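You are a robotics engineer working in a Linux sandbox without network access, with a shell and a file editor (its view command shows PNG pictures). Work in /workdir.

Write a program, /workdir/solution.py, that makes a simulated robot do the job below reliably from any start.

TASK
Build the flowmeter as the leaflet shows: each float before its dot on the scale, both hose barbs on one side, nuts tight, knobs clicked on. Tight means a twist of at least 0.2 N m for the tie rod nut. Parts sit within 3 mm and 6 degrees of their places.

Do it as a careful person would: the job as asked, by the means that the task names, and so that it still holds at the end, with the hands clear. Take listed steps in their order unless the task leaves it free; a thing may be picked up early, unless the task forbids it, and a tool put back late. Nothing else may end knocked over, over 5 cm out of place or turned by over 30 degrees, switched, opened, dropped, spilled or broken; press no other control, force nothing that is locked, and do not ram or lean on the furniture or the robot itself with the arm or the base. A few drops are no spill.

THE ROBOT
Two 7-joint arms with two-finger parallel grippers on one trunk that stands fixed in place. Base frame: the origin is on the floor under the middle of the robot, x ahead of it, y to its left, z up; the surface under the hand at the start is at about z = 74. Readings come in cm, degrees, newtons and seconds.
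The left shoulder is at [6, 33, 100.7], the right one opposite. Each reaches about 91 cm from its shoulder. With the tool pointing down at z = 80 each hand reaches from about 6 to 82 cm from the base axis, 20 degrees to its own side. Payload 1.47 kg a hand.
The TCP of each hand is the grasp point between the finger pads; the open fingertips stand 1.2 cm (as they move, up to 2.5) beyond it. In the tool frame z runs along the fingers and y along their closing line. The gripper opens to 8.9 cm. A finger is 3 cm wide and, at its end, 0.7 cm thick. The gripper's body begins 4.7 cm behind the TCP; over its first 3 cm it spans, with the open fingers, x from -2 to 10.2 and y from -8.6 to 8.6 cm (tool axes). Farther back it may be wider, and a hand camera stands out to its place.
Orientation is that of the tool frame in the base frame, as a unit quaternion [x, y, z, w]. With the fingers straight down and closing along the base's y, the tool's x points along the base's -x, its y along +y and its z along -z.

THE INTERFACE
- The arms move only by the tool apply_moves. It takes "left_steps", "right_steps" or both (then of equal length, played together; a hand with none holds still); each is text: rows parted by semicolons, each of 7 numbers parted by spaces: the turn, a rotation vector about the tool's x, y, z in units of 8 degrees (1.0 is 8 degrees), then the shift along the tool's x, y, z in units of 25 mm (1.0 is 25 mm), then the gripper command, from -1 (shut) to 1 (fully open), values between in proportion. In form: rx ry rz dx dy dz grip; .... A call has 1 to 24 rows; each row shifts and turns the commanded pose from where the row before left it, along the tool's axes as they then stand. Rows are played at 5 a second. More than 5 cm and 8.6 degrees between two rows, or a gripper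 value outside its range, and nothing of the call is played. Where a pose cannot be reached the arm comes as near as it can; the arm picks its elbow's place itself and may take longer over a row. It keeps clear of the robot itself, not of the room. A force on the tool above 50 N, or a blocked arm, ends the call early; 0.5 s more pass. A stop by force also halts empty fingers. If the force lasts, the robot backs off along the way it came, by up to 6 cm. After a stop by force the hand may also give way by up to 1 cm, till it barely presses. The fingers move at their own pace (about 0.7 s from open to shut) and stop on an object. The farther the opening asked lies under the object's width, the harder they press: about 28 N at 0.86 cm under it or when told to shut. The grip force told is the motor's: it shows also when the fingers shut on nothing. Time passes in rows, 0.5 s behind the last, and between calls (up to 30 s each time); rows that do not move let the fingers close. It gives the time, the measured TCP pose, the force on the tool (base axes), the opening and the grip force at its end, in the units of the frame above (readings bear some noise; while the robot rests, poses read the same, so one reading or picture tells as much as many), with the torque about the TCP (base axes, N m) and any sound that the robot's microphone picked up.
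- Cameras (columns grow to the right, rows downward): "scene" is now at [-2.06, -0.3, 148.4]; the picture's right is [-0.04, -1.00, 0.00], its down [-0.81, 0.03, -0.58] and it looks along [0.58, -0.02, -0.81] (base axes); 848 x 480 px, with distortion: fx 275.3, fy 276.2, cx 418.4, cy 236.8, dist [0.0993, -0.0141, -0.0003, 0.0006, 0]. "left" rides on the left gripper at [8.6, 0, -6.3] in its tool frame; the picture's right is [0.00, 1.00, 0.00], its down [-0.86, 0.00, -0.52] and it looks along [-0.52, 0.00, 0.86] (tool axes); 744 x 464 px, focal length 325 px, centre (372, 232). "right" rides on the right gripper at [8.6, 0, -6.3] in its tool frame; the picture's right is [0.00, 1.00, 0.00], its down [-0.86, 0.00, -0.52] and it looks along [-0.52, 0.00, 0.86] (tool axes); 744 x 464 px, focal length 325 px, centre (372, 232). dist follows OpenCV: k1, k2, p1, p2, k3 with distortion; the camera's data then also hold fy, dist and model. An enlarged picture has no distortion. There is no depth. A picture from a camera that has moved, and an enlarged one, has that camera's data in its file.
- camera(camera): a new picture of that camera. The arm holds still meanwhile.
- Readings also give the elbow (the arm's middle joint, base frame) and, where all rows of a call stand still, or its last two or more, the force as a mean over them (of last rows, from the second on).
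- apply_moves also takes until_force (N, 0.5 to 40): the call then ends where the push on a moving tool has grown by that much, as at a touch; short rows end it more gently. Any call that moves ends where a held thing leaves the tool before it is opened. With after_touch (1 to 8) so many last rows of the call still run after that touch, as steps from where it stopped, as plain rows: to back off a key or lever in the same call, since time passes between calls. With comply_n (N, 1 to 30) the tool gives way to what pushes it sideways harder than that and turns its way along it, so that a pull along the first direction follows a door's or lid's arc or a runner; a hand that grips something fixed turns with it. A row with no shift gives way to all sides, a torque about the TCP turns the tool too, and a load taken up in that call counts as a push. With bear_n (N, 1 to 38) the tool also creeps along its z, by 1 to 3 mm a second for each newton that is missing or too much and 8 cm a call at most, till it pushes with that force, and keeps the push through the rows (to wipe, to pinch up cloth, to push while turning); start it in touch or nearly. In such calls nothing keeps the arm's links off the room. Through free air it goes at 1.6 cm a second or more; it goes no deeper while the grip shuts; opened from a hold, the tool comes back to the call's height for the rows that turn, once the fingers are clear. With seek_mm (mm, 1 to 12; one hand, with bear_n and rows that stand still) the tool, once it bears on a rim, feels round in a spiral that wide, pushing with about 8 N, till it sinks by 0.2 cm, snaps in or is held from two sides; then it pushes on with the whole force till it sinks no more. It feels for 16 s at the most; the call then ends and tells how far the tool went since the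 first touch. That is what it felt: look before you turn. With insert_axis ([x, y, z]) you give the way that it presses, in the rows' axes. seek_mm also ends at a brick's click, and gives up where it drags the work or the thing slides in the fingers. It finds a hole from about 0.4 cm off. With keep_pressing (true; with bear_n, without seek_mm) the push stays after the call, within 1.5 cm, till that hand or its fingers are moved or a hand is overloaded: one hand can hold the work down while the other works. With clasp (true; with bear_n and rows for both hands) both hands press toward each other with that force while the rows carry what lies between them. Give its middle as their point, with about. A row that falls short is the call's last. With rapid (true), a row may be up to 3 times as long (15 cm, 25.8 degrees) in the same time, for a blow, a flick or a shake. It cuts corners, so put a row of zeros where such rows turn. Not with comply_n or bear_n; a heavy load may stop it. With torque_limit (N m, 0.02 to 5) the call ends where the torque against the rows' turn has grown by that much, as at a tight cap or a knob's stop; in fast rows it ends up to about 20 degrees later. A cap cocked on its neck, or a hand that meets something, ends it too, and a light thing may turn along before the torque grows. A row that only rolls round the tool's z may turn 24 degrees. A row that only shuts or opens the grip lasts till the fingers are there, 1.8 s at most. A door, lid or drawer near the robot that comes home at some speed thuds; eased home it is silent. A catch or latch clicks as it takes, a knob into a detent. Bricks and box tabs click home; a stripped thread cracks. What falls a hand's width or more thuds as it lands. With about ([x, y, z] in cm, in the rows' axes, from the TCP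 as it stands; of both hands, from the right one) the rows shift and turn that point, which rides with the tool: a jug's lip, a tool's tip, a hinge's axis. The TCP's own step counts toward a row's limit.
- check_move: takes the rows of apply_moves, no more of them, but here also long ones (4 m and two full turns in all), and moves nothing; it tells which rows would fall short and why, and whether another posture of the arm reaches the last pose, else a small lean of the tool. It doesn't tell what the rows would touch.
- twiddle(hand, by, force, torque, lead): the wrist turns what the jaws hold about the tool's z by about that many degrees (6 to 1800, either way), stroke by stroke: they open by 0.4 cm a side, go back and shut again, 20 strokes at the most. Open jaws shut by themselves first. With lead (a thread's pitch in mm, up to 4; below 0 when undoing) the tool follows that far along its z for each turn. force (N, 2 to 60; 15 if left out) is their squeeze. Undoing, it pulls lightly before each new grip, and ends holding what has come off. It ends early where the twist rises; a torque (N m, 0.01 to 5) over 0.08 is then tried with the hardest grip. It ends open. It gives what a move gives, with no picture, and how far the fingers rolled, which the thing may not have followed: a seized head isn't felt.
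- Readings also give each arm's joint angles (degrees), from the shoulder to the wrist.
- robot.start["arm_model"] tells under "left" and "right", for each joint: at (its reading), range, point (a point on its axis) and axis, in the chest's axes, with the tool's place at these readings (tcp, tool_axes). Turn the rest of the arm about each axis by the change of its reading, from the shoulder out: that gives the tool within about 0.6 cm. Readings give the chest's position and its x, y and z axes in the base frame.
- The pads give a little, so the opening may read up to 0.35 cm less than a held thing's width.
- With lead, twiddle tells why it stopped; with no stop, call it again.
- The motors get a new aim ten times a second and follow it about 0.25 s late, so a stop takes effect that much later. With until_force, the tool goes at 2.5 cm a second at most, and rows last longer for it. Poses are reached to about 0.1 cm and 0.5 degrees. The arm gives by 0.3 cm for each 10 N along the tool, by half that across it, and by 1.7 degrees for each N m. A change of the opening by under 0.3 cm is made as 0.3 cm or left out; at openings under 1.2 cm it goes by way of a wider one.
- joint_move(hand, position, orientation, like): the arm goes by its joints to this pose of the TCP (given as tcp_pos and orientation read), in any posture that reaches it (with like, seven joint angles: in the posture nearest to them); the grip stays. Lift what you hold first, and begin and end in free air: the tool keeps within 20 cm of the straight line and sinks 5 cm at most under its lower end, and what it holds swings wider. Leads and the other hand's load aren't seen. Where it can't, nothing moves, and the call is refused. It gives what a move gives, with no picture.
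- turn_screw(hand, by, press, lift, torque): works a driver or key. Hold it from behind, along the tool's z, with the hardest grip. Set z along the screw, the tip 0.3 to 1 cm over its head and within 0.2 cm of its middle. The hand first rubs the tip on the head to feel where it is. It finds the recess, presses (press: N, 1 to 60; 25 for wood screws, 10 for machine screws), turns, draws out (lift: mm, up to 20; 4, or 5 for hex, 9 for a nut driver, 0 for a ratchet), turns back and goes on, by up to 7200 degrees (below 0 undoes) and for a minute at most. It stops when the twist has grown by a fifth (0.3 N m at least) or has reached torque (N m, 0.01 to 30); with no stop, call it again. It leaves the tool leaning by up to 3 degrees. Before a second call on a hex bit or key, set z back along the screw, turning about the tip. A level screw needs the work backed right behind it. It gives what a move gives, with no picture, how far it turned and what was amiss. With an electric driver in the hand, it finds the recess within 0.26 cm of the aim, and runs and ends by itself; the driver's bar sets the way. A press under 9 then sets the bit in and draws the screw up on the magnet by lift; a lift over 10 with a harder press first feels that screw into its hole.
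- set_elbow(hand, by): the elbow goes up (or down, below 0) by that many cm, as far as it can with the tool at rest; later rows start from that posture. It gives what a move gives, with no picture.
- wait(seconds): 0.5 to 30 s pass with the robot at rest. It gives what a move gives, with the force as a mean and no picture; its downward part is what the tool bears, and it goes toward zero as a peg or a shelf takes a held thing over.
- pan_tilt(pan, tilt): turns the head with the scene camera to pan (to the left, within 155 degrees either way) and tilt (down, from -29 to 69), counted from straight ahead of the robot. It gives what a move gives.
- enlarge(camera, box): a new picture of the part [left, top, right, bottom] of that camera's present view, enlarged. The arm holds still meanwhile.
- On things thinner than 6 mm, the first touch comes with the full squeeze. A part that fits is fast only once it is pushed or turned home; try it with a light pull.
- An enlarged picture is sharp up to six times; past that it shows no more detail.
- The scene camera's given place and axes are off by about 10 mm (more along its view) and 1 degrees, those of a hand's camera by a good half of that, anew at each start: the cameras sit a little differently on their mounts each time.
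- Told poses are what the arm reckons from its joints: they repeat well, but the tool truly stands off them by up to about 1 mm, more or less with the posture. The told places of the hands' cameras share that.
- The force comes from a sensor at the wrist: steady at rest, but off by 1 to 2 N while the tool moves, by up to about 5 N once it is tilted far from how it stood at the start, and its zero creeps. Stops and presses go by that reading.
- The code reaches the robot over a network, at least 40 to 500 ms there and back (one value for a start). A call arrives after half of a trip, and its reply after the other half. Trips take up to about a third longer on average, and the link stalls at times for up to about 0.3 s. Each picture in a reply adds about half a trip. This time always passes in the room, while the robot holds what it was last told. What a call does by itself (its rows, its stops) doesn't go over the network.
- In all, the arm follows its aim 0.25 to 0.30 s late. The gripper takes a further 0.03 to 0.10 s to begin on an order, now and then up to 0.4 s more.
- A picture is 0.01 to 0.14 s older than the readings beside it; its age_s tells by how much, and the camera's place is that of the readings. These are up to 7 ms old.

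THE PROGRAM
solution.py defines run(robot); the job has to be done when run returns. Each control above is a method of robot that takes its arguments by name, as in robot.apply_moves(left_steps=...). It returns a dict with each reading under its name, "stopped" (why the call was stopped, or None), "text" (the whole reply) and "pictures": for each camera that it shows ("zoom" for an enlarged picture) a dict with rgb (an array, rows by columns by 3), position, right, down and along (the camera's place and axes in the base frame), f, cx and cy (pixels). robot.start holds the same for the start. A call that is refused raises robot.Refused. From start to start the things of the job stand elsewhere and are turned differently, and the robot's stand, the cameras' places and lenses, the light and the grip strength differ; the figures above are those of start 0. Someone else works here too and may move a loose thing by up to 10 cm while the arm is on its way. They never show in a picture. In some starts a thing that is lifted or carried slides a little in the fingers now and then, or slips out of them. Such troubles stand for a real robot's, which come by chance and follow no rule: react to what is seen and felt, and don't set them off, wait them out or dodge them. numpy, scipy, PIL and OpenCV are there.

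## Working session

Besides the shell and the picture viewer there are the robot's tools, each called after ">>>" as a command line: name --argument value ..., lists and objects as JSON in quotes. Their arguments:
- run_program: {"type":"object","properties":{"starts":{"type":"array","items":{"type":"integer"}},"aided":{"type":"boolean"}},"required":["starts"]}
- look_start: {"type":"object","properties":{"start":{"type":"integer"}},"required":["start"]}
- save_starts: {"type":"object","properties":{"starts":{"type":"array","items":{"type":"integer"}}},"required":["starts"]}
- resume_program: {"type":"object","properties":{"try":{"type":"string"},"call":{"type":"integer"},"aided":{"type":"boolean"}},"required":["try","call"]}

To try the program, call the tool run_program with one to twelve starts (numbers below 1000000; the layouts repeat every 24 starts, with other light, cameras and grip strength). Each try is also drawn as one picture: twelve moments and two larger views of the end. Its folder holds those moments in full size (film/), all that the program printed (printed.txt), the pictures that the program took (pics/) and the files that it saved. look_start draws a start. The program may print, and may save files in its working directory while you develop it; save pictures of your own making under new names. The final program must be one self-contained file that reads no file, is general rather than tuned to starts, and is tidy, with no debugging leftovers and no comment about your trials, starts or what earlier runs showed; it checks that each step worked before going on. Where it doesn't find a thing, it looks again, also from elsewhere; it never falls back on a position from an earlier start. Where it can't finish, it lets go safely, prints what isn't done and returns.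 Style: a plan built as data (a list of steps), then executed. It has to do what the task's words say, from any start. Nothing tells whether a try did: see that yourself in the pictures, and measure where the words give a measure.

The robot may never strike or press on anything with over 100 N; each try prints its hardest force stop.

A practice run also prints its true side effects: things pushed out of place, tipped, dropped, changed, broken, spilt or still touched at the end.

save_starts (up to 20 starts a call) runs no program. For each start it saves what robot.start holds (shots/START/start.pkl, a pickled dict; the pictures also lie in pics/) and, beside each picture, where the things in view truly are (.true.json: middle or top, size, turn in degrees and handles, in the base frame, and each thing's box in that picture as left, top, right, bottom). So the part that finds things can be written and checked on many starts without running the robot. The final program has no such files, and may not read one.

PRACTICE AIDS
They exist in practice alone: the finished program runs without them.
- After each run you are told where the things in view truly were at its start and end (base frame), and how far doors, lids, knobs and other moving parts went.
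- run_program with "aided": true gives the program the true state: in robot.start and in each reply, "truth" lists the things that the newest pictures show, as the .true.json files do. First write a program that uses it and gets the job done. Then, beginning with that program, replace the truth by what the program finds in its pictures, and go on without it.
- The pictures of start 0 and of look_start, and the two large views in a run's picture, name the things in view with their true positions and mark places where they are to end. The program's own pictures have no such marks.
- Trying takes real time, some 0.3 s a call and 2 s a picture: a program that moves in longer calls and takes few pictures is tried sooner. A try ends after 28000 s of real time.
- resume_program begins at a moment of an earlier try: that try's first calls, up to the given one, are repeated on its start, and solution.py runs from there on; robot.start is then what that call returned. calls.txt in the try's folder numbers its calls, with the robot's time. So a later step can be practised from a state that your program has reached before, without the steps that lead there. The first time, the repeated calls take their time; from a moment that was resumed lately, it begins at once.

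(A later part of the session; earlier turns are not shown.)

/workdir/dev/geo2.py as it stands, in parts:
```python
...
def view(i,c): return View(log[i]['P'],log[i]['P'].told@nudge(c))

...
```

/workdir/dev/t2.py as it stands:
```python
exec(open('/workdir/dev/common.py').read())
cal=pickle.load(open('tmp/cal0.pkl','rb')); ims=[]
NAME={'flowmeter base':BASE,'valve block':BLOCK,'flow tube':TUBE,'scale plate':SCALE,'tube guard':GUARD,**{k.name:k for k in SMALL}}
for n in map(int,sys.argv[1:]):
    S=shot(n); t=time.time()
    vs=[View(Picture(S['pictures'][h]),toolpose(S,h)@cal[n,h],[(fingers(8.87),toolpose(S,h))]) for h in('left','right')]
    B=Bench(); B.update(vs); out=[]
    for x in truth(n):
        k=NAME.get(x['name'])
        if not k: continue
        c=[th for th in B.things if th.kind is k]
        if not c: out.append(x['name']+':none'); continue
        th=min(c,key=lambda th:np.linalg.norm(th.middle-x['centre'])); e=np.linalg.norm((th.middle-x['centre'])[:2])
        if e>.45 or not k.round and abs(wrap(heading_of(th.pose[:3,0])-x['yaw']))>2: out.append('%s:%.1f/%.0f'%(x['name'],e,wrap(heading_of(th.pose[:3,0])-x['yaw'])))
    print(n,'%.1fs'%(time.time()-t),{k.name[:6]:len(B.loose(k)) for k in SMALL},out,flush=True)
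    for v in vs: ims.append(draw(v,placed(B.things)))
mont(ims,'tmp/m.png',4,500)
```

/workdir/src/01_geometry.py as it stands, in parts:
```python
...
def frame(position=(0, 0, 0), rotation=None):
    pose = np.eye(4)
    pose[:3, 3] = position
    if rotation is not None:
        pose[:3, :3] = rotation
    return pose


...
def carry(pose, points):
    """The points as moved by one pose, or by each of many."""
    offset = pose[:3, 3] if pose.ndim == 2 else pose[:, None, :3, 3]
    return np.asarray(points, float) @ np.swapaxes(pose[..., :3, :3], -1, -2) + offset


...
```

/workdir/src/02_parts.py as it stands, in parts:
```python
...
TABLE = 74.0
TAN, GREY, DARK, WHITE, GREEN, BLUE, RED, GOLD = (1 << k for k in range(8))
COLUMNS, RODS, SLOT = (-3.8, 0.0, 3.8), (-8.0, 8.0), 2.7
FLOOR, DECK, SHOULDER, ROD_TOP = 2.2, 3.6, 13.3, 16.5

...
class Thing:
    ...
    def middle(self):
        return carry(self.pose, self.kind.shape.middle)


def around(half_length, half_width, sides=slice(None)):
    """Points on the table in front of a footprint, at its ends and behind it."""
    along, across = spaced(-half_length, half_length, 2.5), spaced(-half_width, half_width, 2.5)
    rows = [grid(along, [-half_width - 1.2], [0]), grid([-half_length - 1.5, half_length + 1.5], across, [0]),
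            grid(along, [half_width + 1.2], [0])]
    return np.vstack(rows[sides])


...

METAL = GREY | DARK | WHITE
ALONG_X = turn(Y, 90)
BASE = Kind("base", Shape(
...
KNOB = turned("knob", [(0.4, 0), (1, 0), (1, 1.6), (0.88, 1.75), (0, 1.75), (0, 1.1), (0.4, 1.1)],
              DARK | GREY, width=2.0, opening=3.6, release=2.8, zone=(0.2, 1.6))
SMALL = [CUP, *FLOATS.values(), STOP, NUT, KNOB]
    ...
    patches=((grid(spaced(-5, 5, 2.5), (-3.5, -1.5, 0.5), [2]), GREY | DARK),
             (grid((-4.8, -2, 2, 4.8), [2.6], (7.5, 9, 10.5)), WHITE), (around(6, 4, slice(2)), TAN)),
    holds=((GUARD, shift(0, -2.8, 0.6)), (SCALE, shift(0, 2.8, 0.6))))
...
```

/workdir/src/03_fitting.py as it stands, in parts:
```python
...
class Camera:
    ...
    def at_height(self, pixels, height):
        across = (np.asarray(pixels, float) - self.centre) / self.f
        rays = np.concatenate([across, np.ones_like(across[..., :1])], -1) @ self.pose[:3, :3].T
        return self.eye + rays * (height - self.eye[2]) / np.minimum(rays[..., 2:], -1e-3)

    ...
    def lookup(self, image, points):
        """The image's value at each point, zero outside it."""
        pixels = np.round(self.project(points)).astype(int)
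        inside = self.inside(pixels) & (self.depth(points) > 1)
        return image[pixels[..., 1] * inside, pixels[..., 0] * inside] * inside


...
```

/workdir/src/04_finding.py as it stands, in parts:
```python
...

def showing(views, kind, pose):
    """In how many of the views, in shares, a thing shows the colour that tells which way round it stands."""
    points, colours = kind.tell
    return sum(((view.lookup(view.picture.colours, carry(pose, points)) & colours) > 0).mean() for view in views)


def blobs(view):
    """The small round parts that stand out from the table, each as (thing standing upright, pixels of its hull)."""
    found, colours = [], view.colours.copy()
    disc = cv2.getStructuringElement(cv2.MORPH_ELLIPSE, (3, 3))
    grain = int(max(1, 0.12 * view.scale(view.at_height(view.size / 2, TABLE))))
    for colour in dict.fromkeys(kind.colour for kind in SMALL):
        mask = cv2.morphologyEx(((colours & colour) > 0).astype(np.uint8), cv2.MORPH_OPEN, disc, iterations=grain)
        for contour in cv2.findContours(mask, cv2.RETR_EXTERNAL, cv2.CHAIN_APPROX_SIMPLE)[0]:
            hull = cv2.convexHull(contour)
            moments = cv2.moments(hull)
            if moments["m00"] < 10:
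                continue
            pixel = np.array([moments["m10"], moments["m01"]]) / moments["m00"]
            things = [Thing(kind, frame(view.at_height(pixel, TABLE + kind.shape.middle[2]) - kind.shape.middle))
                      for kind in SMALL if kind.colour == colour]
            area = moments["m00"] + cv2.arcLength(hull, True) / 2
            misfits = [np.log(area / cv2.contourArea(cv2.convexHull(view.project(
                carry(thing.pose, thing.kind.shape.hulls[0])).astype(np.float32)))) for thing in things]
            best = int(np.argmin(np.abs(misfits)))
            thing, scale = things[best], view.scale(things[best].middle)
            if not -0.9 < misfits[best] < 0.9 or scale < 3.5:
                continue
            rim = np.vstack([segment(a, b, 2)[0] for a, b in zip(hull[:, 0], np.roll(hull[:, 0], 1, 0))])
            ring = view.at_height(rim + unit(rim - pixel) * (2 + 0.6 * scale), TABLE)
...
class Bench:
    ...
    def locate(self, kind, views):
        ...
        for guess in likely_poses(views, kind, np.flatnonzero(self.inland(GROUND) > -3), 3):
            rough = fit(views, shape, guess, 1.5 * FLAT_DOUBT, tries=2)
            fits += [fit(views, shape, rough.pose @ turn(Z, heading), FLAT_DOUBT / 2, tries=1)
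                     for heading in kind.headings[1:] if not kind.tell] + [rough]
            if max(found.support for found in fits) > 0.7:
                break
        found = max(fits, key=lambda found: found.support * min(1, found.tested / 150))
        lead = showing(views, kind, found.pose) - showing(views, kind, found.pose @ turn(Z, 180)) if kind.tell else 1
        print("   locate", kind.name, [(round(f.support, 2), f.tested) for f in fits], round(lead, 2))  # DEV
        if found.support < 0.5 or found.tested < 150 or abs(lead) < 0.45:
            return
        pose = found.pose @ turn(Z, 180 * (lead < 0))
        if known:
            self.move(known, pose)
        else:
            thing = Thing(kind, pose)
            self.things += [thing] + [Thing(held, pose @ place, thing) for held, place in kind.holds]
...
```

View /workdir/tmp/m.png

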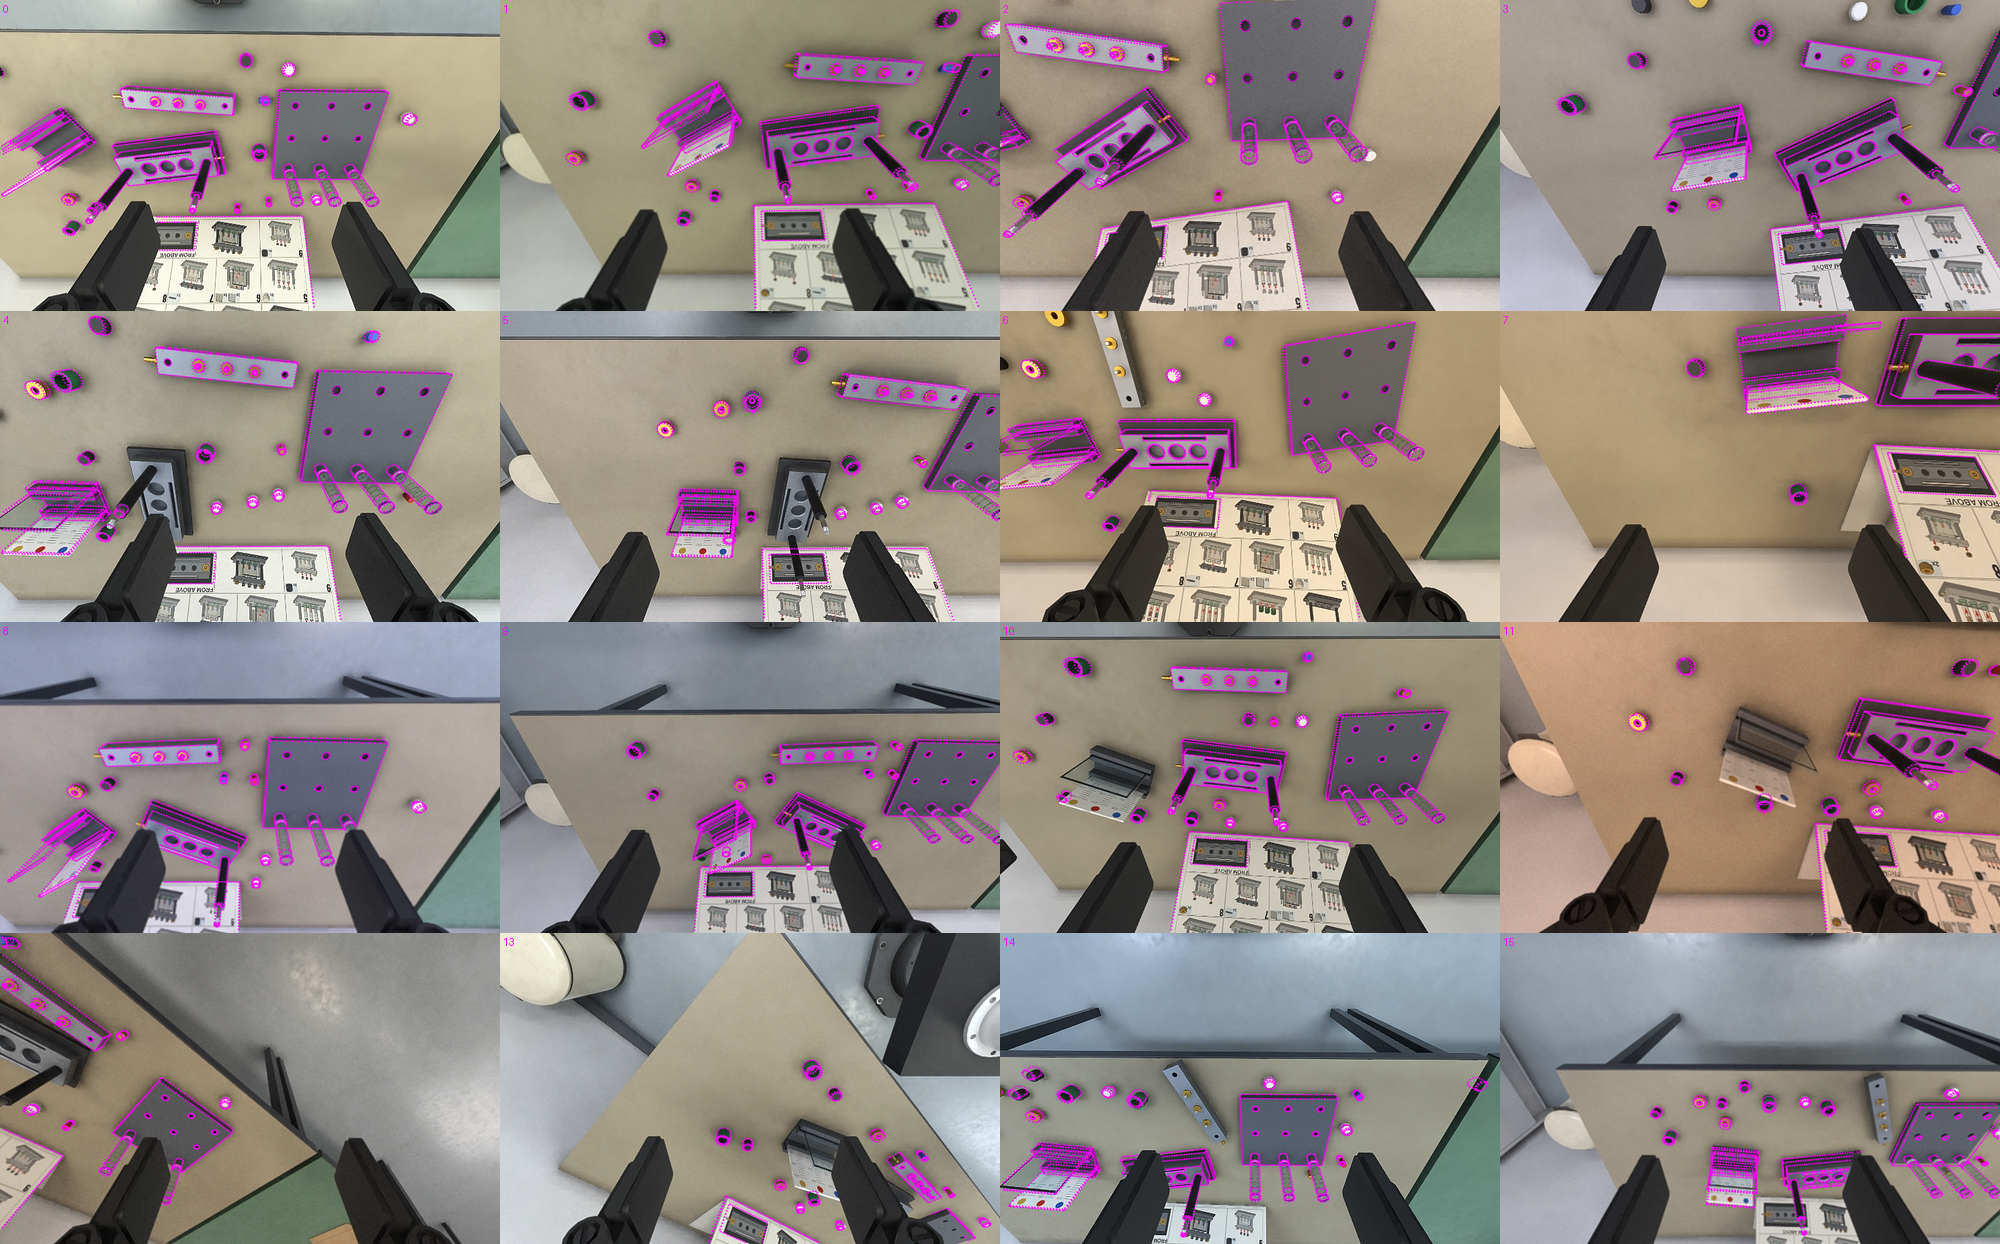

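```bash
cd /workdir; python - <<'E'
p='src/04_finding.py'; s=open(p).read()
s=s.replace("for colour in dict.fromkeys(kind.colour for kind in SMALL):","for colour in (GREEN, BLUE, RED, GOLD, NEUTRAL):")
s=s.replace('''            things = [Thing(kind, frame(view.at_height(pixel, TABLE + kind.shape.middle[2]) - kind.shape.middle))
                      for kind in SMALL if kind.colour == colour]
''','''            inner = colours[cv2.fillConvexPoly(np.zeros_like(mask), hull, 1) > 0]
            hue = colour if colour != NEUTRAL else WHITE if (inner == WHITE).mean() > 0.15 else DARK
            things = [Thing(kind, frame(view.at_height(pixel, TABLE + kind.shape.middle[2]) - kind.shape.middle))
                      for kind in SMALL if kind.colour == hue]
''')
s=s.replace('''def showing(views''','''def colour_match(views, kind, pose):
    """How well the colours around a pose suit a large thing, from 0 to 1."""
    match = 1.0
    for points, colours in kind.patches:
        seen = np.array([view.lookup(view.colours, carry(pose, points)) for view in views])
        match *= (((seen & colours) > 0).sum() + 0.4) / ((seen > 0).sum() + 1)
    return match


def showing(views''')
s=s.replace("[(round(f.support, 2), f.tested) for f in fits], round(lead, 2))  # DEV","' '.join('%.2f/%d/%.2f' % (f.support, f.tested, colour_match(views, kind, f.pose)) for f in fits), round(lead, 2))  # DEV")
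open(p,'w').write(s)
p='src/02_parts.py'; s=open(p).read()
s=s.replace("METAL = GREY | DARK | WHITE\n","").replace("METAL","NEUTRAL").replace("(1 << k for k in range(8))\n","(1 << k for k in range(8))\nNEUTRAL = GREY | DARK | WHITE\n")
s=s.replace("DARK | GREY, width=2.0","DARK, width=2.0")
s=s.replace("(7.5, 9, 10.5)), WHITE), (around(6, 4, slice(2)), TAN))","(7.5, 9, 10.5)), WHITE | GREY), (around(6, 4), TAN))")
open(p,'w').write(s)
E
python dev/t2.py $(seq 0 23) > tmp/o.txt; grep -v locate tmp/o.txt; grep -E "stand|base|block" tmp/o.txt | grep locate | sort -k2,2 -s | cut -c11-
```

```text
0 4.4s {'seal c': 3, 'blue f': 1, 'red fl': 1, 'gold f': 1, 'float ': 3, 'nut': 2, 'knob': 3} []
1 4.9s {'seal c': 2, 'blue f': 0, 'red fl': 1, 'gold f': 1, 'float ': 2, 'nut': 1, 'knob': 2} ['seal cup:19.3/-110', 'blue float:none', 'float stop:0.9/81', 'float stop:51.8/148']
2 4.8s {'seal c': 3, 'blue f': 1, 'red fl': 0, 'gold f': 1, 'float ': 4, 'nut': 2, 'knob': 3} ['flowmeter base:none', 'float stop:0.5/86', 'red float:none', 'float stop:0.5/-56']
3 3.7s {'seal c': 1, 'blue f': 1, 'red fl': 0, 'gold f': 0, 'float ': 2, 'nut': 1, 'knob': 1} ['seal cup:57.4/153', 'red float:none', 'seal cup:38.5/82', 'gold float:none', 'float stop:15.5/33', 'valve block:none']
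4 4.6s {'seal c': 1, 'blue f': 1, 'red fl': 1, 'gold f': 1, 'float ': 3, 'nut': 2, 'knob': 3} ['seal cup:33.4/-155', 'seal cup:26.3/-87', 'float stop:0.6/125']
5 3.2s {'seal c': 3, 'blue f': 1, 'red fl': 1, 'gold f': 1, 'float ': 3, 'nut': 2, 'knob': 3} ['seal cup:0.5/83']
6 4.3s {'seal c': 1, 'blue f': 0, 'red fl': 0, 'gold f': 1, 'float ': 2, 'nut': 1, 'knob': 3} ['seal cup:19.4/-168', 'blue float:none', 'float stop:30.0/135', 'red float:none', 'seal cup:7.0/13', 'valve block:none']
7 4.0s {'seal c': 2, 'blue f': 1, 'red fl': 1, 'gold f': 0, 'float ': 2, 'nut': 2, 'knob': 3} ['float stop:0.5/51', 'seal cup:20.0/0', 'gold float:none', 'float stop:13.7/-57', 'scale plate:none', 'tube guard:none', 'valve block:none']
8 3.8s {'seal c': 3, 'blue f': 1, 'red fl': 1, 'gold f': 1, 'float ': 3, 'nut': 2, 'knob': 3} []
9 5.2s {'seal c': 3, 'blue f': 1, 'red fl': 1, 'gold f': 1, 'float ': 3, 'nut': 2, 'knob': 3} ['scale plate:0.6/2', 'tube guard:0.6/2']
10 6.6s {'seal c': 3, 'blue f': 1, 'red fl': 1, 'gold f': 1, 'float ': 3, 'nut': 2, 'knob': 3} ['valve block:0.5/0']
11 4.0s {'seal c': 3, 'blue f': 1, 'red fl': 1, 'gold f': 2, 'float ': 1, 'nut': 2, 'knob': 3} ['float stop:28.8/-19', 'float stop:39.9/62']
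12 5.9s {'seal c': 3, 'blue f': 1, 'red fl': 1, 'gold f': 1, 'float ': 3, 'nut': 2, 'knob': 3} ['tube guard:0.5/-1']
13 5.8s {'seal c': 3, 'blue f': 1, 'red fl': 0, 'gold f': 1, 'float ': 3, 'nut': 2, 'knob': 3} ['red float:none', 'float stop:0.9/-92', 'scale plate:5.7/-177', 'tube guard:5.5/-177']
14 5.0s {'seal c': 3, 'blue f': 1, 'red fl': 1, 'gold f': 1, 'float ': 3, 'nut': 2, 'knob': 4} ['flowmeter base:none', 'float stop:0.5/93', 'seal cup:0.5/-77', 'seal cup:0.5/80', 'scale plate:0.5/-0', 'tube guard:0.6/-0']
15 4.3s {'seal c': 1, 'blue f': 0, 'red fl': 1, 'gold f': 1, 'float ': 3, 'nut': 1, 'knob': 2} ['flowmeter base:none', 'seal cup:25.8/131', 'blue float:none', 'float stop:0.5/34', 'seal cup:38.6/123', 'red float:0.6/136', 'float stop:0.6/86', 'float stop:28.0/22']
16 6.1s {'seal c': 3, 'blue f': 1, 'red fl': 1, 'gold f': 1, 'float ': 3, 'nut': 2, 'knob': 2} ['flowmeter base:none', 'float stop:1.2/-167', 'seal cup:0.9/29', 'float stop:0.7/71']
17 5.4s {'seal c': 3, 'blue f': 1, 'red fl': 1, 'gold f': 0, 'float ': 2, 'nut': 2, 'knob': 3} ['float stop:29.1/-137', 'gold float:none']
18 7.3s {'seal c': 3, 'blue f': 1, 'red fl': 1, 'gold f': 1, 'float ': 3, 'nut': 2, 'knob': 3} ['blue float:0.7/124', 'scale plate:none', 'tube guard:none', 'valve block:none']
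19 3.9s {'seal c': 2, 'blue f': 1, 'red fl': 1, 'gold f': 1, 'float ': 3, 'nut': 2, 'knob': 2} ['float stop:1.0/131', 'seal cup:22.5/-169']
20 3.5s {'seal c': 1, 'blue f': 1, 'red fl': 1, 'gold f': 1, 'float ': 2, 'nut': 2, 'knob': 2} ['seal cup:33.4/-127', 'float stop:46.6/20']
21 7.1s {'seal c': 3, 'blue f': 1, 'red fl': 1, 'gold f': 0, 'float ': 3, 'nut': 2, 'knob': 4} ['seal cup:0.5/-125', 'red float:0.9/126', 'seal cup:0.5/-35', 'gold float:none', 'float stop:0.5/22', 'scale plate:5.5/-177', 'tube guard:5.6/-177', 'valve block:none']
22 4.0s {'seal c': 2, 'blue f': 1, 'red fl': 1, 'gold f': 1, 'float ': 3, 'nut': 2, 'knob': 3} ['flowmeter base:none', 'seal cup:0.5/-47', 'seal cup:26.7/123', 'float stop:1.1/67', 'scale plate:none', 'tube guard:none']
23 6.6s {'seal c': 3, 'blue f': 1, 'red fl': 1, 'gold f': 0, 'float ': 3, 'nut': 2, 'knob': 3} ['flowmeter base:none', 'gold float:none', 'valve block:0.1/-3']
base 0.67/1223/0.80 0.36/1257/0.21 0.35/1309/0.18 2.0
base 0.69/1298/0.74 0.35/1420/0.21 0.49/1311/0.28 2.0
base 0.70/1061/0.79 0.0
base 0.80/1132/0.83 -1.67
base 0.65/799/0.71 0.40/851/0.42 0.38/802/0.03 -2.0
base 0.71/1236/0.80 -2.0
base 0.76/1293/0.79 2.0
base 0.80/1030/0.68 -2.0
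base 0.73/1219/0.73 -1.17
base 0.63/976/0.63 0.39/1045/0.35 0.42/1016/0.45 2.0
base 0.67/1024/0.82 0.55/1035/0.36 0.38/1089/0.20 2.0
base 0.64/1101/0.63 0.31/1039/0.13 0.33/1133/0.01 1.17
base 0.59/1040/0.63 0.38/1082/0.25 0.34/819/0.26 1.67
base 0.68/1024/0.71 0.54/992/0.59 0.34/1097/0.10 -2.0
base 0.66/903/0.76 0.34/921/0.24 0.43/897/0.72 0.0
base 0.72/1302/0.77 0.0
base 0.42/792/0.24 0.34/723/0.16 0.37/658/0.22 0.0
base 0.75/1152/0.84 -1.0
base 0.55/992/0.66 0.31/997/0.18 0.34/1019/0.15 1.67
base 0.78/1435/0.80 -1.67
base 0.80/1289/0.79 -1.0
base 0.56/649/0.66 0.45/690/0.35 0.40/688/0.24 -1.0
base 0.82/954/0.64 -0.33
base 0.57/1032/0.69 0.61/1045/0.68 0.39/1120/0.29 0.0
stand 0.76/1048/0.61 1
stand 0.78/628/0.76 1
stand 0.66/881/0.65 0.40/579/0.48 0.65/706/0.43 1
stand 0.89/1110/0.63 1
stand 0.61/871/0.55 0.08/290/0.53 0.05/272/0.53 1
stand 0.79/1065/0.73 1
stand 0.74/673/0.68 1
stand 0.05/281/0.53 0.46/178/0.41 0.04/282/0.53 1
stand 0.39/531/0.60 0.76/719/0.61 1
stand 0.52/652/0.68 0.25/733/0.17 0.03/228/0.46 1
stand 0.58/763/0.63 0.05/291/0.57 0.36/565/0.48 1
stand 0.74/895/0.64 1
stand 0.61/414/0.58 0.05/287/0.53 0.05/327/0.53 1
stand 0.44/557/0.37 0.60/480/0.55 0.45/717/0.64 1
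stand 0.64/670/0.63 0.35/603/0.53 0.34/462/0.30 1
stand 0.86/532/0.69 1
stand 0.35/530/0.30 0.38/480/0.02 0.78/323/0.60 1
stand 0.68/424/0.72 0.63/319/0.70 0.09/271/0.53 1
stand 0.47/285/0.50 0.48/403/0.52 0.40/471/0.68 1
stand 0.76/684/0.60 1
stand 0.82/770/0.68 1
stand 0.50/684/0.57 0.53/500/0.55 0.39/562/0.50 1
stand 0.31/604/0.42 0.39/476/0.54 0.19/159/0.46 1
stand 0.07/259/0.53 0.79/469/0.59 1
valve block 0.71/647/0.78 -1.33
valve block 0.56/692/0.89 0.43/695/0.47 0.41/652/0.51 1.67
valve block 0.66/647/0.89 0.50/655/0.50 0.50/641/0.56 -2.0
valve block 0.92/232/0.45 0.0
valve block 0.73/620/0.55 -1.67
valve block 0.88/295/0.85 -1.0
valve block 0.32/81/0.24 0.20/82/0.17 0.25/129/0.06 0.0
valve block 0.90/299/0.44 -0.17
valve block 0.85/665/0.93 -1.17
valve block 0.70/638/0.46 -1.5
valve block 0.17/45/0.28 0.29/76/0.06 0.71/277/0.18 -1.83
valve block 0.70/623/0.57 2.0
valve block 0.75/626/0.65 -1.17
valve block 0.67/641/0.88 0.45/628/0.48 0.45/616/0.43 1.67
valve block 0.83/555/0.68 1.0
valve block 0.65/625/0.47 0.41/630/0.29 0.42/624/0.15 -1.17
valve block 0.75/580/0.31 -1.0
valve block 0.87/304/0.44 1.0
valve block 0.39/340/0.10 0.52/400/0.12 0.22/164/0.06 0.33
valve block 0.58/636/0.91 0.40/635/0.48 0.43/626/0.50 1.67
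valve block 0.86/644/0.89 -1.33
valve block 0.58/587/0.34 0.41/578/0.24 0.26/136/0.06 0.0
valve block 0.84/646/0.72 -1.33
valve block 0.54/591/0.56 0.53/580/0.48 0.42/617/0.36 0.5
```

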